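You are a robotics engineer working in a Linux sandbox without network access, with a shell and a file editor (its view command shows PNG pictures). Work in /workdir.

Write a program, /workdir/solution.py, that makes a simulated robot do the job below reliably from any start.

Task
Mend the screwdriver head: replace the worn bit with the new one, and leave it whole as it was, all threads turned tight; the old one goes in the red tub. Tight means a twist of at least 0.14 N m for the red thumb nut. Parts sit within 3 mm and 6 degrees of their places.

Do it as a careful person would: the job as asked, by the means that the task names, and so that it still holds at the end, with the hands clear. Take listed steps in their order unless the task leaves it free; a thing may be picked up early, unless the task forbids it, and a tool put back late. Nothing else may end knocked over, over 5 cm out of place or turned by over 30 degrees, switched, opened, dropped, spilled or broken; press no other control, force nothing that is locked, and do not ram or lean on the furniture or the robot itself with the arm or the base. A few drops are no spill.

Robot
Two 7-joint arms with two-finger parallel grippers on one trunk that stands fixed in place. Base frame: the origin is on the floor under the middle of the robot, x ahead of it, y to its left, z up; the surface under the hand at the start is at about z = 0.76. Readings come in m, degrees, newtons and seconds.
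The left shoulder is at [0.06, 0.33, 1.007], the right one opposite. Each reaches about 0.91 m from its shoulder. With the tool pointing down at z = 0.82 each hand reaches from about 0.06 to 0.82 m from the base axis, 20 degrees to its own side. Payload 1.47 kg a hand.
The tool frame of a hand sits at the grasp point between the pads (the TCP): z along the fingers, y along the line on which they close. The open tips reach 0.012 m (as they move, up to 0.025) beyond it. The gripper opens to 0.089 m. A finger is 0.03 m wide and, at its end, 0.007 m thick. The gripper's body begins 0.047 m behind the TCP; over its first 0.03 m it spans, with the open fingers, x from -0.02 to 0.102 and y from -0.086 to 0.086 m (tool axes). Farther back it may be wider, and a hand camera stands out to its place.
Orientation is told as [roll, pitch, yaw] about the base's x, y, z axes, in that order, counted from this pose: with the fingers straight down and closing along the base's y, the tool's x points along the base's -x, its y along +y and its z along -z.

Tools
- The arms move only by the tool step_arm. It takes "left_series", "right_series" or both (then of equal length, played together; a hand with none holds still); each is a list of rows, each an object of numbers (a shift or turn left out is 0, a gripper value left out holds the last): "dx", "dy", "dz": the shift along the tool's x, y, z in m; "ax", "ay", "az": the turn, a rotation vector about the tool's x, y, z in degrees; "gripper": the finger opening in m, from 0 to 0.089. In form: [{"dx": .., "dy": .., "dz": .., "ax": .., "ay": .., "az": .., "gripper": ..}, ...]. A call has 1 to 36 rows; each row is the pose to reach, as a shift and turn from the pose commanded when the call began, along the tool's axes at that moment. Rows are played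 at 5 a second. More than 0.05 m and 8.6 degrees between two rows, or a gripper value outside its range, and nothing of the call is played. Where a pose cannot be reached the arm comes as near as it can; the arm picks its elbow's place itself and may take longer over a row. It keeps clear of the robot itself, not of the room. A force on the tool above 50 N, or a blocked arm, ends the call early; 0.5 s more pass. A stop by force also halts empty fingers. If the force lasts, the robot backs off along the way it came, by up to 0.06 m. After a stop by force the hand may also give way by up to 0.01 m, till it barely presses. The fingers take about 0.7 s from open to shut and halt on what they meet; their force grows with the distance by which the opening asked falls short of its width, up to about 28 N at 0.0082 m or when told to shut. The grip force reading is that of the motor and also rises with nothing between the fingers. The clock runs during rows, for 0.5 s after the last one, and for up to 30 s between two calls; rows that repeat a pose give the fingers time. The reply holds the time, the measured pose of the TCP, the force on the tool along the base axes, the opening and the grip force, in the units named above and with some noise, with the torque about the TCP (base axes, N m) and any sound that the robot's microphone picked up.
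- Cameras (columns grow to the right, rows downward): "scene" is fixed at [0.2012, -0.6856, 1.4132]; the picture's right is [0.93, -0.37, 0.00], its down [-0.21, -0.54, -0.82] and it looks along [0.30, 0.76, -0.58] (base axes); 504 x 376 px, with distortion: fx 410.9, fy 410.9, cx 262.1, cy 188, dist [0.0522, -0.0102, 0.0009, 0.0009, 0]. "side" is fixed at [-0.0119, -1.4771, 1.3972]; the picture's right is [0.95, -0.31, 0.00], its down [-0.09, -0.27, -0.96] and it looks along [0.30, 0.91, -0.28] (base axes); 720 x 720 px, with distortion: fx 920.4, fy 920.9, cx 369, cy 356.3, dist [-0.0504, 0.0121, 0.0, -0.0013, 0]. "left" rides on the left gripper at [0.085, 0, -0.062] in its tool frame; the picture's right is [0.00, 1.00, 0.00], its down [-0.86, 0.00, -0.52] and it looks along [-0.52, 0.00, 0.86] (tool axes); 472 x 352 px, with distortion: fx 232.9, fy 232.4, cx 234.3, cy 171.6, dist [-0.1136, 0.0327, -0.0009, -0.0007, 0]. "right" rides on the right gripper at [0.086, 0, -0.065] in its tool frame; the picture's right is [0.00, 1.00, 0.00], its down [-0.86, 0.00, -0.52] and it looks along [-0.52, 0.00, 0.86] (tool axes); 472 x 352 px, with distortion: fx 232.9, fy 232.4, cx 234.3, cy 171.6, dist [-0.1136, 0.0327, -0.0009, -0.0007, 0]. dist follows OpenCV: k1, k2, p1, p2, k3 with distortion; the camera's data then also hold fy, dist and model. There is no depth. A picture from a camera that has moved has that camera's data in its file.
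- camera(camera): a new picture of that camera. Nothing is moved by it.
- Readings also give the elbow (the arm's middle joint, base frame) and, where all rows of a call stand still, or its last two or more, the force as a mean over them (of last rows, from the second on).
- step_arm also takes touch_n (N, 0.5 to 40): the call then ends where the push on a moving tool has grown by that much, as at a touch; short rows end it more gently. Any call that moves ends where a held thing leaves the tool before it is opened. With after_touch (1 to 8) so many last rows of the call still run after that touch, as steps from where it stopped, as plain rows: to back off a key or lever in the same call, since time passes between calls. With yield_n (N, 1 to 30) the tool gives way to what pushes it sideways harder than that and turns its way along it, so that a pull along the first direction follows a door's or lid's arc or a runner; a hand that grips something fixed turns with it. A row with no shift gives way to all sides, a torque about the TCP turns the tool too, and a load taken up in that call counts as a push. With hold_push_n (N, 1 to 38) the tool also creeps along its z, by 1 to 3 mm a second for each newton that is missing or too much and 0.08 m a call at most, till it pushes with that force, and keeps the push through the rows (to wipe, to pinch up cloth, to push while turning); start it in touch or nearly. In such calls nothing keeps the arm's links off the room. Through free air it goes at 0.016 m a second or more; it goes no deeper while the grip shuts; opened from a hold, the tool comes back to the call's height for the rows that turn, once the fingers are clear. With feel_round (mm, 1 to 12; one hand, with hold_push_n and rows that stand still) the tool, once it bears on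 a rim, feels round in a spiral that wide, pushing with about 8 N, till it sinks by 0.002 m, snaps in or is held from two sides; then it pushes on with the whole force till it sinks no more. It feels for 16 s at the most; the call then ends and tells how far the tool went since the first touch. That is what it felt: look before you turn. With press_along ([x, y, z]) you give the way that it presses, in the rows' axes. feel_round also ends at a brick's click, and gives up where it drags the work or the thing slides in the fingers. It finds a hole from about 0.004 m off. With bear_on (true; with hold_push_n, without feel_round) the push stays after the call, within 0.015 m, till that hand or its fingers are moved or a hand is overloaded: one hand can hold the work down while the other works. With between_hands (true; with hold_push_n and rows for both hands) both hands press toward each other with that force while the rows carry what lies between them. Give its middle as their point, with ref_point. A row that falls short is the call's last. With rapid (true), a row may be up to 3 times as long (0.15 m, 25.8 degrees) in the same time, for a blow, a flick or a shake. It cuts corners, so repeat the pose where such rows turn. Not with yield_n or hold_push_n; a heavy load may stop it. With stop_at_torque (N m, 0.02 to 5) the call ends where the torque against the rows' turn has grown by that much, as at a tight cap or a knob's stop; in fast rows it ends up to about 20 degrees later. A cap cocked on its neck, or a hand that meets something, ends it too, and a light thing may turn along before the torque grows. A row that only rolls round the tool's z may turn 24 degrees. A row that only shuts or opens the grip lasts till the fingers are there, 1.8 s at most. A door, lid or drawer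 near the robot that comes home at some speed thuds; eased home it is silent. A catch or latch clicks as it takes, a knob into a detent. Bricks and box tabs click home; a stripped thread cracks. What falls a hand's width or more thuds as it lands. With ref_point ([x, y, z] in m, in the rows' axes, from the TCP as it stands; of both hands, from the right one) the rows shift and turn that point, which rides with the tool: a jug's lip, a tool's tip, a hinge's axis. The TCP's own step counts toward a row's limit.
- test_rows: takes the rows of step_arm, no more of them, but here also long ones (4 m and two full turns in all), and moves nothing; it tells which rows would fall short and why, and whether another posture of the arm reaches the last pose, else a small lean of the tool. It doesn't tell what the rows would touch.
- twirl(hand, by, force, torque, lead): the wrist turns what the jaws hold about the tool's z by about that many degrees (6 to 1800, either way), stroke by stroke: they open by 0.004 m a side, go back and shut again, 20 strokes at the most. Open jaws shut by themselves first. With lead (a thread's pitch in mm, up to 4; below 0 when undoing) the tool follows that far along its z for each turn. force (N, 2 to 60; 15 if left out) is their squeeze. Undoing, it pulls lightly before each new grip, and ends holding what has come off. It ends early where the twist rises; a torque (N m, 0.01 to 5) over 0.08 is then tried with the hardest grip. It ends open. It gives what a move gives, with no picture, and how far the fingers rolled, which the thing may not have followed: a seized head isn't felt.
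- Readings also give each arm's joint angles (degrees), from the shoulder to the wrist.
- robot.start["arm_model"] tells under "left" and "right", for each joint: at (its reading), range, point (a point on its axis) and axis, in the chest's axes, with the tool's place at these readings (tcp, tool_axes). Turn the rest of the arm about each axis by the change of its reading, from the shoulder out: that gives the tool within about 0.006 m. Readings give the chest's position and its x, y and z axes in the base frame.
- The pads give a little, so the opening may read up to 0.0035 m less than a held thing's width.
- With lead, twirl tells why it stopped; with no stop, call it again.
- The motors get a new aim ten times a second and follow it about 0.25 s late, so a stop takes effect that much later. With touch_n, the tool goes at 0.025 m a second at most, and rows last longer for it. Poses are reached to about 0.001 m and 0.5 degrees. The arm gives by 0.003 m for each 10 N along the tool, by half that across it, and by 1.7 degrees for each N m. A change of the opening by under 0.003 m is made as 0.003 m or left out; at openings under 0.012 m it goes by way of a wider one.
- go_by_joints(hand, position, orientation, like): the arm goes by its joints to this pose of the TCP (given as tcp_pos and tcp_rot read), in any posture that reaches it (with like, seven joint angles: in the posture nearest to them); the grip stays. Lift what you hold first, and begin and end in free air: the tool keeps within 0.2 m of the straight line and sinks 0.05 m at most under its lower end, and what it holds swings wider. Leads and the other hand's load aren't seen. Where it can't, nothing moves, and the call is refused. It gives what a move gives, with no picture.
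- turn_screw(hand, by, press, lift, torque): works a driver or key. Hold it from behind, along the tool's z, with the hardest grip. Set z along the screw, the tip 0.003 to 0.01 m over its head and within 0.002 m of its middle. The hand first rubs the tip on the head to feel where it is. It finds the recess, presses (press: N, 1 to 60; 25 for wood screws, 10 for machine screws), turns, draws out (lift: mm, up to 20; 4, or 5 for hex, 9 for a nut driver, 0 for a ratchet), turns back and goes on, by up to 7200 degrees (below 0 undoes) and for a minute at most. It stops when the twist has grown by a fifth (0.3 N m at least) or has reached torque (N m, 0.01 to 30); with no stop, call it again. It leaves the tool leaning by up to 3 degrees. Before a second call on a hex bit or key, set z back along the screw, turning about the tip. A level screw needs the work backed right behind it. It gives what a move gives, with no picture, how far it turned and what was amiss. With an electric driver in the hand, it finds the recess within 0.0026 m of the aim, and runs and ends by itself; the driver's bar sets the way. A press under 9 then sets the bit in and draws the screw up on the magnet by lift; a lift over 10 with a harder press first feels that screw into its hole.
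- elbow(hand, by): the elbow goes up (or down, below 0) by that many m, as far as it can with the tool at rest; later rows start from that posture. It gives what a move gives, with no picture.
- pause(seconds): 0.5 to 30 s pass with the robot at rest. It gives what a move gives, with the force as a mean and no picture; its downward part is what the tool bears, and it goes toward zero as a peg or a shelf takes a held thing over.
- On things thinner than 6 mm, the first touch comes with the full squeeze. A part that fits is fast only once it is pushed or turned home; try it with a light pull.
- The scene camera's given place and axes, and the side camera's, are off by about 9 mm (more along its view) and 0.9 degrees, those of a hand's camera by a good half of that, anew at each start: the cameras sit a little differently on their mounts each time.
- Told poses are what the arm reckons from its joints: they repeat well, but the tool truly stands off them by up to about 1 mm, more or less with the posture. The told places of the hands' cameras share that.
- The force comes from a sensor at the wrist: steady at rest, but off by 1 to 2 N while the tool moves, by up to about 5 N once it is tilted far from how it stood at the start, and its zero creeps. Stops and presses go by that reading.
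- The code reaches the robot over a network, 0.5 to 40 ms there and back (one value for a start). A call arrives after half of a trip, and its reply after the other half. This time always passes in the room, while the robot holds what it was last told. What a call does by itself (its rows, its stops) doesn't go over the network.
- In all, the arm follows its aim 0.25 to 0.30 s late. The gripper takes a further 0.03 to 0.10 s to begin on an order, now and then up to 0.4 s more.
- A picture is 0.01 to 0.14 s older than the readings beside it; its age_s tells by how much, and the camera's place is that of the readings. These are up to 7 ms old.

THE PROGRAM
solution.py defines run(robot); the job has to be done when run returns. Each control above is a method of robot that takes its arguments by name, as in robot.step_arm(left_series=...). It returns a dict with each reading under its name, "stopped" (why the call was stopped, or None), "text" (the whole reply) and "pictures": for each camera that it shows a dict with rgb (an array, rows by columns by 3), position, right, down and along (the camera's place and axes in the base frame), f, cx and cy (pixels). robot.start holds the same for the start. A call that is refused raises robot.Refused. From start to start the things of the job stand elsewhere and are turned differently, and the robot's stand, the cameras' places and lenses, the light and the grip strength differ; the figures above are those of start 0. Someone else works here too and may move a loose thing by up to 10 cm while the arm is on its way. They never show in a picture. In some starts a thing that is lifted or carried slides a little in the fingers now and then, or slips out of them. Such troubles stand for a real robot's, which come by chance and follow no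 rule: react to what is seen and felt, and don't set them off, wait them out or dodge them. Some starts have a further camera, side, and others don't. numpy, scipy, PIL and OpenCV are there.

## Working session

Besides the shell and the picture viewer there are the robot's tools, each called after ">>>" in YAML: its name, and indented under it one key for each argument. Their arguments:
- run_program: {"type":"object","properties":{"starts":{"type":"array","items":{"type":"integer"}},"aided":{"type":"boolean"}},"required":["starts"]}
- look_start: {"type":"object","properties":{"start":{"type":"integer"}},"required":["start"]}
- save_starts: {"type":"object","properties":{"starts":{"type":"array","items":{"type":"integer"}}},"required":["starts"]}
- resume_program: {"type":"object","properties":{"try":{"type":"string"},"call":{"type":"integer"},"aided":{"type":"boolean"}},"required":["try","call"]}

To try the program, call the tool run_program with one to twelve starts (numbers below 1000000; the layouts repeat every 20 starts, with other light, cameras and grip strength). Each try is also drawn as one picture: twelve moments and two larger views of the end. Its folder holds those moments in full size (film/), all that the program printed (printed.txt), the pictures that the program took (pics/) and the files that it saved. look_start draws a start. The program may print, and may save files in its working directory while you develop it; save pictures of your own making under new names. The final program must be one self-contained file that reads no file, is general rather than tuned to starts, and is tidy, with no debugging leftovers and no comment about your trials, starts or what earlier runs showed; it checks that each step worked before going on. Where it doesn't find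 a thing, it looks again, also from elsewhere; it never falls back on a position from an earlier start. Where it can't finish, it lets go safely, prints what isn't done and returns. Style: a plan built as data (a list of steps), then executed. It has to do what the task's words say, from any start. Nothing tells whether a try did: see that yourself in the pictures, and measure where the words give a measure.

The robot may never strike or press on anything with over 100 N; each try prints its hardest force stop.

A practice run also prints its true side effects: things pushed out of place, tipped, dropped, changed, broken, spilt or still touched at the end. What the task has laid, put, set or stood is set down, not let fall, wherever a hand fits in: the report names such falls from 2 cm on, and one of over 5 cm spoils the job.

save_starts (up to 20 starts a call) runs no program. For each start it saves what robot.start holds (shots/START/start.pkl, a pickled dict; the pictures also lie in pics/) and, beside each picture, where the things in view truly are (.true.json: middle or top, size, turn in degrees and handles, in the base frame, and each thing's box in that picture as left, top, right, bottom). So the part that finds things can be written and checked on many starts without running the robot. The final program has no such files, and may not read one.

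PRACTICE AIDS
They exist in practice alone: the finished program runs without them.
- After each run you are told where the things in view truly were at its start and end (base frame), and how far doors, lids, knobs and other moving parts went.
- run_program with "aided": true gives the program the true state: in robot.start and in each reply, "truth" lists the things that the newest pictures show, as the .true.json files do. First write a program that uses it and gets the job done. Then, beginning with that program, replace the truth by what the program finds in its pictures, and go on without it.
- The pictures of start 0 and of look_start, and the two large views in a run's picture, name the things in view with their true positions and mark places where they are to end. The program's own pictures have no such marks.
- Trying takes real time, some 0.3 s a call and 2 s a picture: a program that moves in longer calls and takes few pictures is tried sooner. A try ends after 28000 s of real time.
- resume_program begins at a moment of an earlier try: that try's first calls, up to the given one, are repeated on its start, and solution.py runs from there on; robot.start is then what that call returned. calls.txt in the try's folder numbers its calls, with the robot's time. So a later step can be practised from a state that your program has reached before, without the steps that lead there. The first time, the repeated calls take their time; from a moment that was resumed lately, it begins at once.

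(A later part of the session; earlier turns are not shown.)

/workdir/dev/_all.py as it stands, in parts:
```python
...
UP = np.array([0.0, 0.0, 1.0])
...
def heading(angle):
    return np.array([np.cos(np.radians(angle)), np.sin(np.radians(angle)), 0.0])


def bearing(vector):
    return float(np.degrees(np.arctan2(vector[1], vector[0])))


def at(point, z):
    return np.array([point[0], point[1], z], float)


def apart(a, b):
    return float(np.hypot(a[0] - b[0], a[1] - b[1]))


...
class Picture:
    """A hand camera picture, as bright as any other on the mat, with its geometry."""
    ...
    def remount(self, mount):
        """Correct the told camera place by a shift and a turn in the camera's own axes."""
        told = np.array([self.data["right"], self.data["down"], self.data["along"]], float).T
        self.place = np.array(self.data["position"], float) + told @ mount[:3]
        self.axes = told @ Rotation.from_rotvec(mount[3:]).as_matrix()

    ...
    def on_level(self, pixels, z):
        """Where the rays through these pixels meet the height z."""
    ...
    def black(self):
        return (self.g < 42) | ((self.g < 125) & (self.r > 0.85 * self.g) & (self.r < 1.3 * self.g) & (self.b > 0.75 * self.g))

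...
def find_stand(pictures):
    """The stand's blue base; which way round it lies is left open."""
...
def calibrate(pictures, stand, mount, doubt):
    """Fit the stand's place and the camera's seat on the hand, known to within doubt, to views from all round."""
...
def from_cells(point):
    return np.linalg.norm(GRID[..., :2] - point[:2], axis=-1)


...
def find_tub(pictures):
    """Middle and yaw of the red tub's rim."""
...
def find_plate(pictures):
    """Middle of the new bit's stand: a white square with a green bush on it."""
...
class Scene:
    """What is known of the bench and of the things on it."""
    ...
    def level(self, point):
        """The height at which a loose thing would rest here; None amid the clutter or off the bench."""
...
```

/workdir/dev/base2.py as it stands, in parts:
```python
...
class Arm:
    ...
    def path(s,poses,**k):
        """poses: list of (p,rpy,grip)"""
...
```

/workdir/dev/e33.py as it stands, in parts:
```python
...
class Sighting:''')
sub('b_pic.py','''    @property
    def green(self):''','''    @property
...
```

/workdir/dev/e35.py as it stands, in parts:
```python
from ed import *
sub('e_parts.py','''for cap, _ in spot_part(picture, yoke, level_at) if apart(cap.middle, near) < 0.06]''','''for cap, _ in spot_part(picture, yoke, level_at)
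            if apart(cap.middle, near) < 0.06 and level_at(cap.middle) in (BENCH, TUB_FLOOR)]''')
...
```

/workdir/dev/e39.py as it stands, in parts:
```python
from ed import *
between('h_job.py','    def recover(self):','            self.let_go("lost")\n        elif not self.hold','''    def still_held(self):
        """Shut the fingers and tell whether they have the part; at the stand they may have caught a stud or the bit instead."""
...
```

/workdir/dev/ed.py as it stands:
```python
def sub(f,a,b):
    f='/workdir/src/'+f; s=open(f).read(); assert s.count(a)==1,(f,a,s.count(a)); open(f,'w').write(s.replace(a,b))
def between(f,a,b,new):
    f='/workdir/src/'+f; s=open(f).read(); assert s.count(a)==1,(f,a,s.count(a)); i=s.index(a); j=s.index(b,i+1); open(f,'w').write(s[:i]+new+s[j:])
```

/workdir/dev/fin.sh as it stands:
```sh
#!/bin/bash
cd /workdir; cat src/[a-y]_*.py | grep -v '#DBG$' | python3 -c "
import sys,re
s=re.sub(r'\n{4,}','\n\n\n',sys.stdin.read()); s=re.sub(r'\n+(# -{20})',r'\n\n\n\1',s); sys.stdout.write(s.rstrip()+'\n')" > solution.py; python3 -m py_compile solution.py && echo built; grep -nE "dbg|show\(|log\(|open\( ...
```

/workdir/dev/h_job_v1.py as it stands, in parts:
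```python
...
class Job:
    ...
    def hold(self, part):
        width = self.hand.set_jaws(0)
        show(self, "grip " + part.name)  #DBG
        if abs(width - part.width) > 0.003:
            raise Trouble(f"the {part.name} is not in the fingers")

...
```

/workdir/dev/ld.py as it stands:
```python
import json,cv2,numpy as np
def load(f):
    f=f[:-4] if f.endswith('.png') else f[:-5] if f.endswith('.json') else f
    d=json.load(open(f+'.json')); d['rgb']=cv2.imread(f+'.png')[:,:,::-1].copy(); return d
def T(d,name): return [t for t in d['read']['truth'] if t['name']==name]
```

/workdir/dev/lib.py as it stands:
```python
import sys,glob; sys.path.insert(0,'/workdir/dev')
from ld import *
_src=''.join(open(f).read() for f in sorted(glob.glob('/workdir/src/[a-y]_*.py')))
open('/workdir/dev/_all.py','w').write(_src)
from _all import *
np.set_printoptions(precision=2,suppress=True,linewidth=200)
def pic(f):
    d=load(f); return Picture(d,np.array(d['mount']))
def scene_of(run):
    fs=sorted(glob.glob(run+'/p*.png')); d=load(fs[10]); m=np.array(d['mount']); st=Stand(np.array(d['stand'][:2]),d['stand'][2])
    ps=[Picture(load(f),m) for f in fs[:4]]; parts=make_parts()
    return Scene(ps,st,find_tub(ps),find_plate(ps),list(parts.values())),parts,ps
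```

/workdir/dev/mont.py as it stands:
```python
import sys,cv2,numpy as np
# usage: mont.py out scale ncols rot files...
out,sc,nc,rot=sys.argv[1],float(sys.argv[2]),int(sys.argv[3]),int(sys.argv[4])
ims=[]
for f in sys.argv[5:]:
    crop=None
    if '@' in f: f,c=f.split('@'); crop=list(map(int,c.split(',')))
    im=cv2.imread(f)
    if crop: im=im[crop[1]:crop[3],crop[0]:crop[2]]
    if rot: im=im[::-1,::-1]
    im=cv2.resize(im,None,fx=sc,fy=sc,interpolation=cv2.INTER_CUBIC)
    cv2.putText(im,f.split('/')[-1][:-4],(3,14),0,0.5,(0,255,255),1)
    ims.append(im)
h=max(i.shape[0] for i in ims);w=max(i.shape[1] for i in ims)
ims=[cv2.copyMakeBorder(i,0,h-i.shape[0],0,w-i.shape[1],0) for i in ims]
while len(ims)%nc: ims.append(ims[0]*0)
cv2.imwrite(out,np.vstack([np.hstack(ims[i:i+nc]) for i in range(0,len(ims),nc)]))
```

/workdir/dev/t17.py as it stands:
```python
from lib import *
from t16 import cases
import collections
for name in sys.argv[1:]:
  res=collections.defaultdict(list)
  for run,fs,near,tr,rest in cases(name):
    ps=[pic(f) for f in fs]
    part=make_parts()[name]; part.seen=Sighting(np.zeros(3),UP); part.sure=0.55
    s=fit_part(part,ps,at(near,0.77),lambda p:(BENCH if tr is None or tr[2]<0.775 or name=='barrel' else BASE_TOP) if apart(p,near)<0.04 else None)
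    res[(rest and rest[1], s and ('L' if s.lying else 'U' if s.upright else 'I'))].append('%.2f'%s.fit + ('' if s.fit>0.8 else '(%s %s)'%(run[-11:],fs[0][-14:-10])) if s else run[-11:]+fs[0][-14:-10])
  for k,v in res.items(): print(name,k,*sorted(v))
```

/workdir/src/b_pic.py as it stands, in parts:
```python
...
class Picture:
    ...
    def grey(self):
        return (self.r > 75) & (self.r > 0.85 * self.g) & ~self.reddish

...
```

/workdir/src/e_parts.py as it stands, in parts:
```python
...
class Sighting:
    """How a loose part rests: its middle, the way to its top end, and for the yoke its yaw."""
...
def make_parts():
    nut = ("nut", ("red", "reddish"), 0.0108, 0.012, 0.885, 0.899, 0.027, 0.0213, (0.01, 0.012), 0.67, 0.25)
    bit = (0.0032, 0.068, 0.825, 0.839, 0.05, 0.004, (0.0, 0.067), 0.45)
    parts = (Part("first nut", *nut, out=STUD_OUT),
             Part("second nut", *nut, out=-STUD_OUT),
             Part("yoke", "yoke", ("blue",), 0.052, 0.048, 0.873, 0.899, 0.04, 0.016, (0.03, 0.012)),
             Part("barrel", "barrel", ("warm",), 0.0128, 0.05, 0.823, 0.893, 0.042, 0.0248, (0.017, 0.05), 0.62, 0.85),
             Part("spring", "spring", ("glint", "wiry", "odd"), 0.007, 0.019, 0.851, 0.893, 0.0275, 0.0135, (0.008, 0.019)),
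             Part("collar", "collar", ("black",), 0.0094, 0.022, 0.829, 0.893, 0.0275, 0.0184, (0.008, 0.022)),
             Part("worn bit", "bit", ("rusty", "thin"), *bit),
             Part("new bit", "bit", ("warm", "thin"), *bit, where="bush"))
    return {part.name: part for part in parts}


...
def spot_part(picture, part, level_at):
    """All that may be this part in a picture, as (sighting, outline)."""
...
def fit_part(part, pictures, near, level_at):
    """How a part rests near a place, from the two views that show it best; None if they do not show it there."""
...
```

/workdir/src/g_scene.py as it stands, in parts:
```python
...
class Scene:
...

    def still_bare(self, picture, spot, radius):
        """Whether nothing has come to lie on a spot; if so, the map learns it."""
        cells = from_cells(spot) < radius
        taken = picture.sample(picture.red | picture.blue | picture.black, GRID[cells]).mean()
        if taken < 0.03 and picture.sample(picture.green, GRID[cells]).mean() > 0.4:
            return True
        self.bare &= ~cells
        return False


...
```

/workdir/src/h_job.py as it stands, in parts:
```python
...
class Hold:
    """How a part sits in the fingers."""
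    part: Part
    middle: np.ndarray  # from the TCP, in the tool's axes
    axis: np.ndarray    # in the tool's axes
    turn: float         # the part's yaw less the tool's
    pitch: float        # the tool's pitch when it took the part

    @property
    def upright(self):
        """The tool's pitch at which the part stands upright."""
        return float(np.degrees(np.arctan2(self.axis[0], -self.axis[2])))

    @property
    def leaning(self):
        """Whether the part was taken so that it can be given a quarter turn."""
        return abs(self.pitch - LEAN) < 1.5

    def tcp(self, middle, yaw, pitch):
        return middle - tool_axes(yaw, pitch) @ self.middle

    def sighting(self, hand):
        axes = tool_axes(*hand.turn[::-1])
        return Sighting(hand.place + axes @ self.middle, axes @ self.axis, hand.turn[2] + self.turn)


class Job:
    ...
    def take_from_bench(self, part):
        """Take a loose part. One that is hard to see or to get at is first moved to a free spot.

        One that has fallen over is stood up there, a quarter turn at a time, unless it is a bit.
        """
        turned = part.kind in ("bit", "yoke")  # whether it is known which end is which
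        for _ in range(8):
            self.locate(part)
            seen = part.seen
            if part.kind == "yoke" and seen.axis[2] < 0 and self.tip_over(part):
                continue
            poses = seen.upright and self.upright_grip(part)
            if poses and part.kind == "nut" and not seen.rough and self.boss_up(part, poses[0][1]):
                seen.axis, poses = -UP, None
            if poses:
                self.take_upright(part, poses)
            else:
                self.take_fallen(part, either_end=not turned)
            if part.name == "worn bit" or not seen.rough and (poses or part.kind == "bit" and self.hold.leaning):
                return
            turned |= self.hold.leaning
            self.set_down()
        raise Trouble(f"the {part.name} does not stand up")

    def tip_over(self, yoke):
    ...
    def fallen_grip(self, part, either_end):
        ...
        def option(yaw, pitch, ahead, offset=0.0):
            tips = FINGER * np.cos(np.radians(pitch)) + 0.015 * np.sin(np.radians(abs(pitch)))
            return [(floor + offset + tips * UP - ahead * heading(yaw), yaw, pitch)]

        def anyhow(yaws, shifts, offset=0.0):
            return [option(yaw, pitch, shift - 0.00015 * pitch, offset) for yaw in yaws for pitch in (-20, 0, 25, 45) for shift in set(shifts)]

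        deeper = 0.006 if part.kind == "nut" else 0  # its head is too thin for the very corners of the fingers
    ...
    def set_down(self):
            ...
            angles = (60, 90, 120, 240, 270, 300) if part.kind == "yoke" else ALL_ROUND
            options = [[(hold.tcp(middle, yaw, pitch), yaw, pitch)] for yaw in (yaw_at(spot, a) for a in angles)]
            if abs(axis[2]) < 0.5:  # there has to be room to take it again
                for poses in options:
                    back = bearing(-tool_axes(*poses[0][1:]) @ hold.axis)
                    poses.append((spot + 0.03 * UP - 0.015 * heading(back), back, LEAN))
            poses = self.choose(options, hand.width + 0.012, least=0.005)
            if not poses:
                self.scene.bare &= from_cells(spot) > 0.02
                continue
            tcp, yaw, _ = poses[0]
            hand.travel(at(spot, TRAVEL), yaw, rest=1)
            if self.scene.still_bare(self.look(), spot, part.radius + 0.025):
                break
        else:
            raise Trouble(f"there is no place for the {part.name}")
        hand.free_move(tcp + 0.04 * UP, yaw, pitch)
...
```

```bash
cd /workdir/dev; cat > clean.py <<'E'
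from lib import *
def files(run): return sorted(glob.glob('/workdir/runs/'+run+'/pics/*_right.png'),key=lambda f:int(f.split('/')[-1].split('_')[0]))
def rebuild(run):
    fs=files(run); m=np.zeros(6)
    wide=[Picture(load(f),m) for f in fs[1:5]]; cal=[Picture(load(f),m) for f in fs[5:11]]
    st,m=calibrate(cal,find_stand(wide),m,0.02)
    for p in wide: p.remount(m)
    parts=make_parts()
    return Scene(wide,st,find_tub(wide),find_plate(wide),list(parts.values())),parts,m,wide
E
cat > t36.py <<'E'
from clean import *
sc,parts,m,wide=rebuild('035_start67'); print(sc.stand,m)
P=lambda n:Picture(load('/workdir/runs/035_start67/pics/%d_right.png'%n),m)
ps=[P(365),P(368)]
near=ps[0].on_level((236,172),0.771); print(near,sc.level(near),[sc.level(near+0.015*heading(a)) for a in range(0,360,45)])
c=parts['collar']; c.seen=Sighting(near,UP)
for p in ps:
    print([(s.middle,s.axis,s.fit) for s,_ in spot_part(p,c,sc.level)])
print(fit_part(c,ps,near,sc.level))
ims=[]
for p in ps:
    a=p.rgb[140:210,200:270].clip(0,255).astype(np.uint8)[:,:,::-1]; b=a.copy(); b[p.black[140:210,200:270]]=(0,0,255)
    ims+= [a,b]
    print(p.rgb[172:195,228].round(0).tolist())
cv2.imwrite('/workdir/m.png',cv2.resize(np.hstack(ims),None,fx=5,fy=5,interpolation=0))
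E
python3 t36.py
```

```text
Stand(middle=array([ 0.39, -0.14]), yaw=266.00137879967104) [-0.   -0.   -0.   -0.01 -0.   -0.  ]
[0.32 0.   0.77] 0.76 [0.76, 0.76, 0.76, 0.76, 0.76, 0.76, 0.76, 0.76]
[(array([0.31, 0.08, 0.77]), array([0.58, 0.81, 0.  ]), 0.8166882851739394), (array([0.32, 0.  , 0.77]), array([0., 0., 1.]), 0.9269700994865587)]
[(array([0.35, 0.08, 0.77]), array([0.2 , 0.98, 0.  ]), 0.8295329561251066), (array([ 0.49, -0.23,  0.77]), array([0., 0., 1.]), 0.6398770664055458), (array([ 0.47, -0.28,  0.77]), array([0., 0., 1.]), 0.8548216283278248)]
None
[[24.0, 26.0, 22.0], [36.0, 35.0, 32.0], [43.0, 41.0, 38.0], [45.0, 42.0, 39.0], [46.0, 42.0, 39.0], [46.0, 43.0, 40.0], [47.0, 42.0, 41.0], [47.0, 42.0, 40.0], [47.0, 43.0, 41.0], [48.0, 44.0, 41.0], [47.0, 42.0, 40.0], [47.0, 42.0, 41.0], [47.0, 42.0, 41.0], [46.0, 42.0, 40.0], [47.0, 42.0, 40.0], [46.0, 44.0, 40.0], [44.0, 48.0, 41.0], [44.0, 58.0, 46.0], [50.0, 74.0, 57.0], [54.0, 87.0, 66.0], [53.0, 91.0, 68.0], [52.0, 93.0, 68.0], [55.0, 95.0, 70.0]]
[[57.0, 53.0, 48.0], [74.0, 67.0, 62.0], [80.0, 71.0, 66.0], [81.0, 71.0, 65.0], [81.0, 71.0, 66.0], [82.0, 71.0, 66.0], [83.0, 72.0, 66.0], [83.0, 72.0, 68.0], [83.0, 72.0, 68.0], [83.0, 72.0, 67.0], [83.0, 73.0, 67.0], [84.0, 74.0, 69.0], [84.0, 75.0, 68.0], [85.0, 74.0, 69.0], [84.0, 74.0, 69.0], [83.0, 74.0, 67.0], [83.0, 77.0, 69.0], [96.0, 92.0, 82.0], [120.0, 121.0, 107.0], [135.0, 141.0, 124.0], [135.0, 145.0, 125.0], [130.0, 141.0, 120.0], [122.0, 135.0, 114.0]]
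```

View /workdir/m.png

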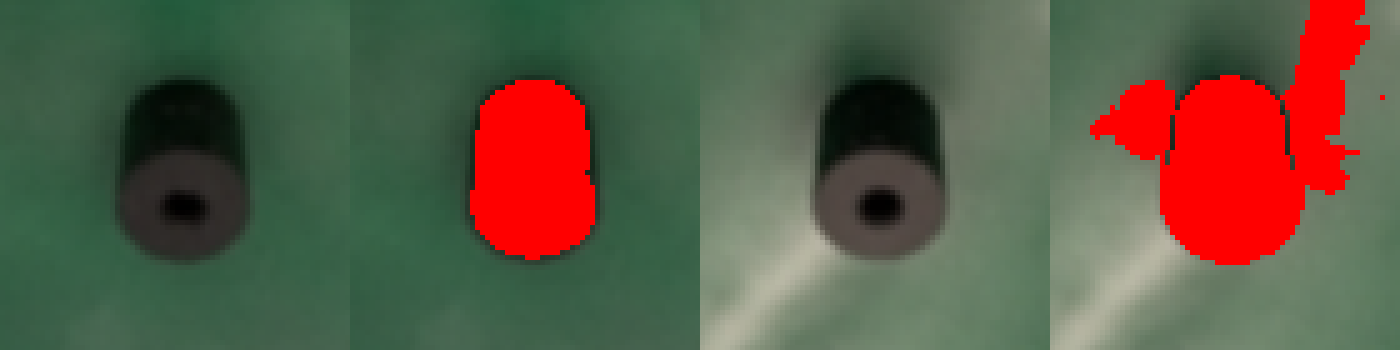

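```bash
cd /workdir/dev; python3 t17.py collar > /tmp/before.txt; cat > e40.py <<'E'
from ed import *
sub('b_pic.py','''    @property
    def glint(self):''','''    @property
    def jet(self):
        """Black, and well darker than the ground round it, which glare may turn grey."""
        return self.black & (self.g < 0.72 * cv2.medianBlur(self.g.clip(0, 255).astype(np.uint8), 71))

    @property
    def glint(self):''')
sub('e_parts.py','("black",)','("black", "jet")')
sub('h_job.py','''            turned |= self.hold.leaning
''','''            turned |= self.hold.leaning
            if seen.rough:
                self.scene.shun(seen.middle, 0.02)
''')
sub('h_job.py','self.scene.bare &= from_cells(spot) > 0.02','self.scene.shun(spot, 0.02)')
sub('g_scene.py','''    def still_bare(self''','''    def shun(self, spot, radius):
        """Put nothing down here any more."""
        self.bare &= from_cells(spot) > radius

    def still_bare(self''')
sub('g_scene.py','        self.bare &= ~cells\n','        self.shun(spot, radius)\n')
sub('h_job.py','''            return [option(yaw, pitch, shift - 0.00015 * pitch, offset) for yaw in yaws for pitch in (-20, 0, 25, 45) for shift in set(shifts)]''',
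'''            return [option(yaw, pitch, shift - 0.00015 * pitch, offset)
                    for yaw, pitch, shift in itertools.product(yaws, (-20, 0, 25, 45), set(shifts))]''')
E
python3 e40.py; python3 t36.py | cut -c1-400 | head -5; python3 t17.py collar > /tmp/after.txt; cat /tmp/before.txt; echo; cat /tmp/after.txt; cd ../runs; for r in 034_* 035_*; do echo $r $(ls $r/pics/*right.png | wc -l) $(tail -1 $r/calls.txt) $(grep -c : $r/printed.txt); done
```

```text
Stand(middle=array([ 0.39, -0.14]), yaw=266.00137879967104) [-0.   -0.   -0.   -0.01 -0.   -0.  ]
[0.32 0.   0.77] 0.76 [0.76, 0.76, 0.76, 0.76, 0.76, 0.76, 0.76, 0.76]
[(array([0.31, 0.08, 0.77]), array([0.58, 0.81, 0.  ]), 0.8166882851739394), (array([0.32, 0.  , 0.77]), array([0., 0., 1.]), 0.9269700994865587), (array([0.31, 0.08, 0.77]), array([0.58, 0.81, 0.  ]), 0.8166882851739394), (array([0.32, 0.  , 0.77]), array([0., 0., 1.]), 0.9269700994865587)]
[(array([0.35, 0.08, 0.77]), array([0.2 , 0.98, 0.  ]), 0.8295329561251066), (array([ 0.49, -0.23,  0.77]), array([0., 0., 1.]), 0.6398770664055458), (array([ 0.47, -0.28,  0.77]), array([0., 0., 1.]), 0.8548216283278248), (array([0.35, 0.08, 0.77]), array([0.2 , 0.98, 0.  ]), 0.8295329561251066), (array([0.32, 0.  , 0.77]), array([0., 0., 1.]), 0.9627265224619317)]
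Sighting(middle=array([0.32, 0.  , 0.77]), axis=array([0., 0., 1.]), yaw=0.0, fit=0.9414622931226523, rough=False)
collar ('0', 'U') 0.64(029_start13 p140) 0.76(024_start19 p072) 0.77(/028_start0 p071) 0.77(024_start19 p067) 0.81 0.84 0.85 0.85 0.87 0.88 0.88 0.89 0.89 0.89 0.89 0.89 0.90 0.90 0.90 0.91 0.91 0.91 0.91 0.91 0.91 0.91 0.91 0.91 0.92 0.92 0.92 0.92 0.92 0.92 0.92 0.92 0.92 0.92 0.92 0.92 0.92 0.92 0.92 0.92 0.92 0.93 0.93 0.93 0.93 0.93 0.93 0.93 0.93 0.94 0.94 0.94 0.95 0.95 0.95 0.95
collar (None, None) /014_start5p027 /014_start5p032 /014_start5p040 /014_start5p043 /014_start5p048 /014_start5p051 /014_start5p056 /014_start5p061
collar (None, 'U') 0.60(020_start13 p110) 0.91 0.92
collar ('90', 'L') 0.72(021_start12 p070) 0.79(021_start12 p063) 0.80 0.87 0.89 0.91 0.94
collar (None, 'I') 0.92 0.93
collar ('0', None) 028_start15p081
collar (None, 'L') 0.57(/029_start7 p181) 0.64(/028_start2 p123) 0.83 0.92 0.92

collar ('0', 'U') 0.79(/028_start0 p071) 0.84 0.85 0.88 0.88 0.89 0.89 0.89 0.89 0.90 0.90 0.91 0.91 0.91 0.91 0.91 0.91 0.92 0.92 0.92 0.92 0.92 0.92 0.92 0.92 0.92 0.92 0.92 0.92 0.92 0.92 0.92 0.92 0.92 0.92 0.92 0.92 0.93 0.93 0.93 0.93 0.93 0.93 0.93 0.94 0.94 0.94 0.94 0.94 0.94 0.94 0.94 0.94 0.95 0.95 0.95 0.95 0.95 0.95 0.96 0.96
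collar (None, None) /014_start5p027 /014_start5p032 /014_start5p040 /014_start5p043 /014_start5p048 /014_start5p051 /014_start5p056 /014_start5p061
collar (None, 'U') 0.61(020_start13 p110) 0.92 0.93
collar ('90', 'L') 0.87 0.88 0.89 0.90 0.91 0.91 0.94
collar (None, 'I') 0.92 0.93
collar (None, 'L') 0.64(/028_start2 p123) 0.77(/029_start7 p181) 0.92 0.92 0.92
034_start52 62 639 1026.4 s step_arm 0
034_start53 26 229 355.0 s step_arm 9
034_start54 50 588 965.7 s step_arm 0
034_start55 71 647 1036.9 s step_arm 0
034_start56 111 780 1112.1 s step_arm 9
034_start57 75 684 1122.8 s step_arm 1
034_start58 63 630 1012.0 s step_arm 0
034_start59 72 731 1147.6 s step_arm 1
034_start60 70 673 1061.8 s step_arm 0
034_start61 65 663 1060.3 s step_arm 1
034_start62 48 571 947.4 s step_arm 0
034_start63 48 571 935.7 s step_arm 0
035_start53 48 587 982.0 s step_arm 0
035_start56 115 1021 1607.8 s step_arm 4
035_start64 61 636 1052.0 s step_arm 1
035_start65 50 591 1005.3 s step_arm 0
035_start66 50 590 983.9 s step_arm 0
035_start67 1471 6023 7728.2 s step_arm 13
035_start68 48 584 994.4 s step_arm 0
035_start69 89 753 1188.7 s step_arm 3
035_start70 56 612 980.5 s step_arm 0
035_start71 82 724 1101.4 s step_arm 2
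035_start72 71 644 1071.0 s step_arm 0
035_start73 70 664 1055.6 s step_arm 1
```

```bash
cd /workdir/dev; cat > t37.py <<'E'
from clean import *
from multiprocessing import Pool
import os
def one(run):
    out=[]
    try: sc,parts,m,wide=rebuild(run)
    except Exception as e: return [(run,'ERR',str(e))]
    fs=files(run)[11:130]; ds=[json.load(open(f[:-4]+'.json')) for f in fs]
    for i in range(len(fs)-1):
        a,b=ds[i],ds[i+1]
        if abs(a['position'][2]-b['position'][2])<0.004 and a['position'][2]<1.04 and abs(np.dot(a['right'],b['right']))<0.05:
            ps=[Picture(load(f),m) for f in fs[i:i+2]]
            c=[at(p.place,0)+0.086*heading(bearing(p.axes[:,2])) for p in ps]
            if apart(*c)>0.01: c=[at(p.place,0)+0.036*heading(bearing(p.axes[:,2])) for p in ps]
            if apart(*c)>0.01: continue
            near=at((c[0]+c[1])/2,0.77); res={}
            if find_plate(ps) is not None and apart(find_plate(ps),near)<0.02: res['plate']=sum(find_plate([p]) is not None for p in ps)/2
            for n in ('first nut','yoke','barrel','spring','collar'):
                pt=parts[n]; pt.seen=Sighting(near,UP); s=fit_part(pt,ps,near,sc.level)
                if s: res[n]=round(s.fit,2) if n!='yoke' else (1.0 if not s.rough else 0.5)
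            out.append((run,fs[i].split('/')[-1],fs[i+1].split('/')[-1],res))
    return out
runs=[os.path.basename(r) for p in sys.argv[1:] for r in sorted(glob.glob('/workdir/runs/'+p+'_*'))]
with Pool(4) as P:
    for o in P.imap(one,runs):
        if o: print(o[0][0],*[(x[1][:-10],x[2][:-10],x[3]) if not x[-1] else '%s:'%x[1][:-10]+','.join('%s%.2f'%(k[:2],v) for k,v in x[3].items()) for x in o if len(x)==4],flush=True)
E
nproc; timeout 570 python3 t37.py 034 035
```

```text
2
034_start52 292:pl1.00 ('327', '329', {}) 366:co0.92 415:sp0.91 444:ba0.88 474:yo1.00 509:fi0.87 603:fi0.89
034_start54 298:pl1.00 331:co0.94 373:sp0.91 402:ba0.88 434:yo1.00 469:fi0.86 552:fi0.86
034_start55 325:pl1.00 360:co0.92 ('407', '410', {}) 450:sp0.89 478:ba0.89 508:yo1.00 542:fi0.87 627:fi0.87
034_start56 294:pl1.00 521:pl1.00 ('563', '566', {}) 589:pl1.00 633:yo1.00 640:yo1.00 660:pl1.00 703:yo1.00 723:pl1.00 766:yo1.00 786:pl1.00 829:yo1.00
034_start57 ('365', '367', {}) 373:yo1.00 ('380', '382', {}) ('388', '390', {}) 477:sp0.89 505:ba0.85 567:fi0.83 651:fi0.84
034_start58 295:pl1.00 ('330', '332', {}) 369:co0.93 413:sp0.91 442:ba0.91 472:yo1.00 505:fi0.87 602:fi0.88
034_start59 330:pl1.00 381:co0.93 438:co0.92 461:co0.93 508:sp0.89 538:ba0.88 568:yo1.00,co0.70 604:fi0.82 698:fi0.84
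034_start60 291:pl1.00 358:co0.90 ('409', '411', {}) 446:sp0.91 476:ba0.89 507:yo1.00 544:fi0.87 639:fi0.87
034_start61 331:co0.94 375:sp0.92 433:yo1.00
034_start62 293:pl1.00 329:co0.89 369:sp0.90 398:ba0.88 428:yo1.00 460:fi0.87 545:fi0.87
035_start53 288:pl1.00 322:co0.92 364:sp0.88 394:ba0.89 423:yo1.00 458:fi0.87 552:fi0.86
035_start56 294:pl1.00 326:pl1.00 ('373', '376', {}) ('527', '529', {}) ('563', '565', {}) 598:co0.93 649:co0.80 724:co0.84 744:co0.91 767:co0.93 813:sp0.88 842:ba0.87 871:yo1.00 906:fi0.85 996:fi0.84
035_start64 293:pl1.00 372:sp0.91 401:ba0.89 433:yo1.00 467:fi0.86 562:fi0.89 613:fi0.85
035_start65 305:pl1.00 340:co0.94 386:sp0.90 416:ba0.88 445:yo1.00 481:fi0.84 565:fi0.84
035_start67 298:pl1.00 365:co0.94 405:co0.95 427:co0.93 466:co0.92 488:co0.94 528:co0.95 549:co0.93 589:co0.94 610:co0.94 649:co0.93 671:co0.94 710:co0.94 732:co0.94
035_start68 296:pl1.00 333:co0.93 374:sp0.88 403:ba0.88 433:yo1.00 466:fi0.87 562:fi0.88
035_start69 ('264', '266', {}) 374:pl1.00 408:co0.92 449:co0.92 504:co0.94 548:sp0.89 577:ba0.84 606:yo1.00 639:fi0.87 722:fi0.85
035_start70 318:pl1.00 357:co0.92 402:sp0.91 431:ba0.89 463:yo1.00 495:fi0.88 579:fi0.84
035_start71 320:pl1.00 353:co0.95 470:sp0.91 503:ba0.88 532:yo1.00 567:fi0.89 617:fi0.88 700:fi0.87
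035_start72 316:pl1.00 354:co0.93 390:co0.93 438:sp0.86 467:ba0.84 496:yo1.00 531:fi0.85 617:fi0.88
```

```bash
cd /workdir/runs; c=@136,80,336,250; python3 ../dev/mont.py ../m.png 1.4 4 0 034_start52/pics/{327,329}_right.png$c 034_start55/pics/{407,410}_right.png$c 034_start57/pics/{365,367}_right.png$c 034_start58/pics/{330,332}_right.png$c 034_start60/pics/{409,411}_right.png$c 035_start72/pics/{354,356}_right.png$c 2>&1 | tail -1; ls 035_start72/pics | grep '^35'
```

```text
354_right.json
354_right.png
356_right.json
356_right.png
```

View /workdir/m.png

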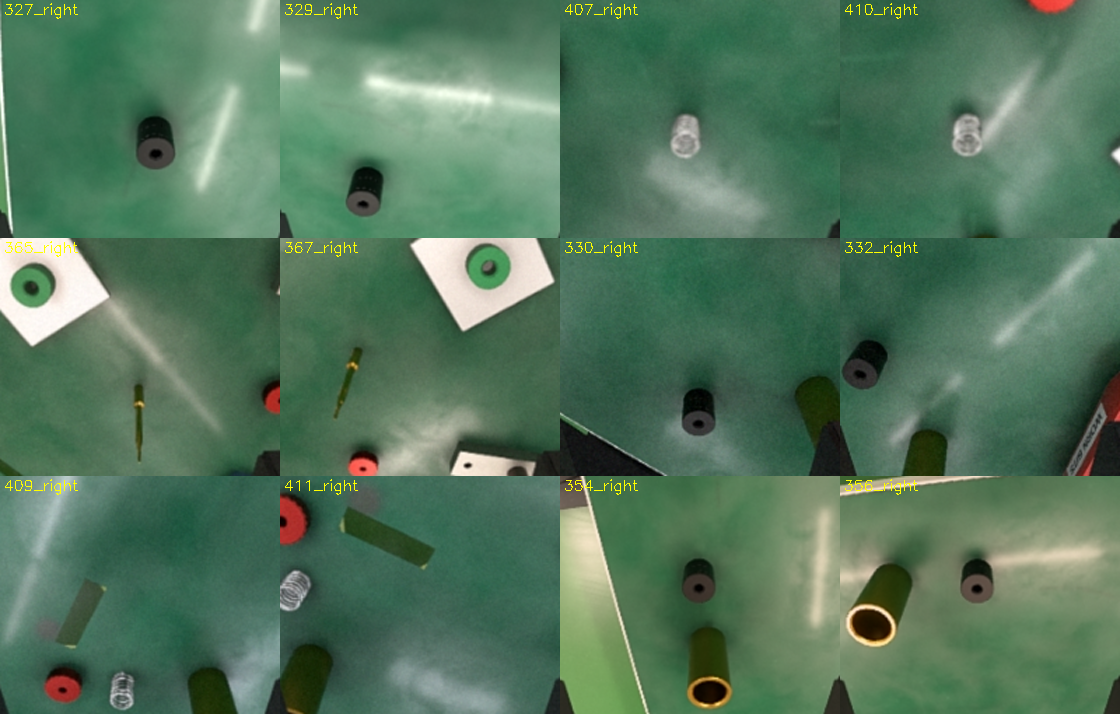

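```bash
cd /workdir; dev/fin.sh; diff dev/sol_035.py solution.py
```

```text
built
1685 solution.py
0
177a178,182
>     def jet(self):
>         """Black, and well darker than the ground round it, which glare may turn grey."""
>         return self.black & (self.g < 0.72 * cv2.medianBlur(self.g.clip(0, 255).astype(np.uint8), 71))
> 
>     @property
478c483
<              Part("collar", "collar", ("black",), 0.0094, 0.022, 0.829, 0.893, 0.0275, 0.0184, (0.008, 0.022)),
---
>              Part("collar", "collar", ("black", "jet"), 0.0094, 0.022, 0.829, 0.893, 0.0275, 0.0184, (0.008, 0.022)),
931a937,940
>     def shun(self, spot, radius):
>         """Put nothing down here any more."""
>         self.bare &= from_cells(spot) > radius
> 
938c947
<         self.bare &= ~cells
---
>         self.shun(spot, radius)
1262a1272,1273
>             if seen.rough:
>                 self.scene.shun(seen.middle, 0.02)
1374c1385,1386
<             return [option(yaw, pitch, shift - 0.00015 * pitch, offset) for yaw in yaws for pitch in (-20, 0, 25, 45) for shift in set(shifts)]
---
>             return [option(yaw, pitch, shift - 0.00015 * pitch, offset)
>                     for yaw, pitch, shift in itertools.product(yaws, (-20, 0, 25, 45), set(shifts))]
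1432c1444
<                 self.scene.bare &= from_cells(spot) > 0.02
---
>                 self.scene.shun(spot, 0.02)
```

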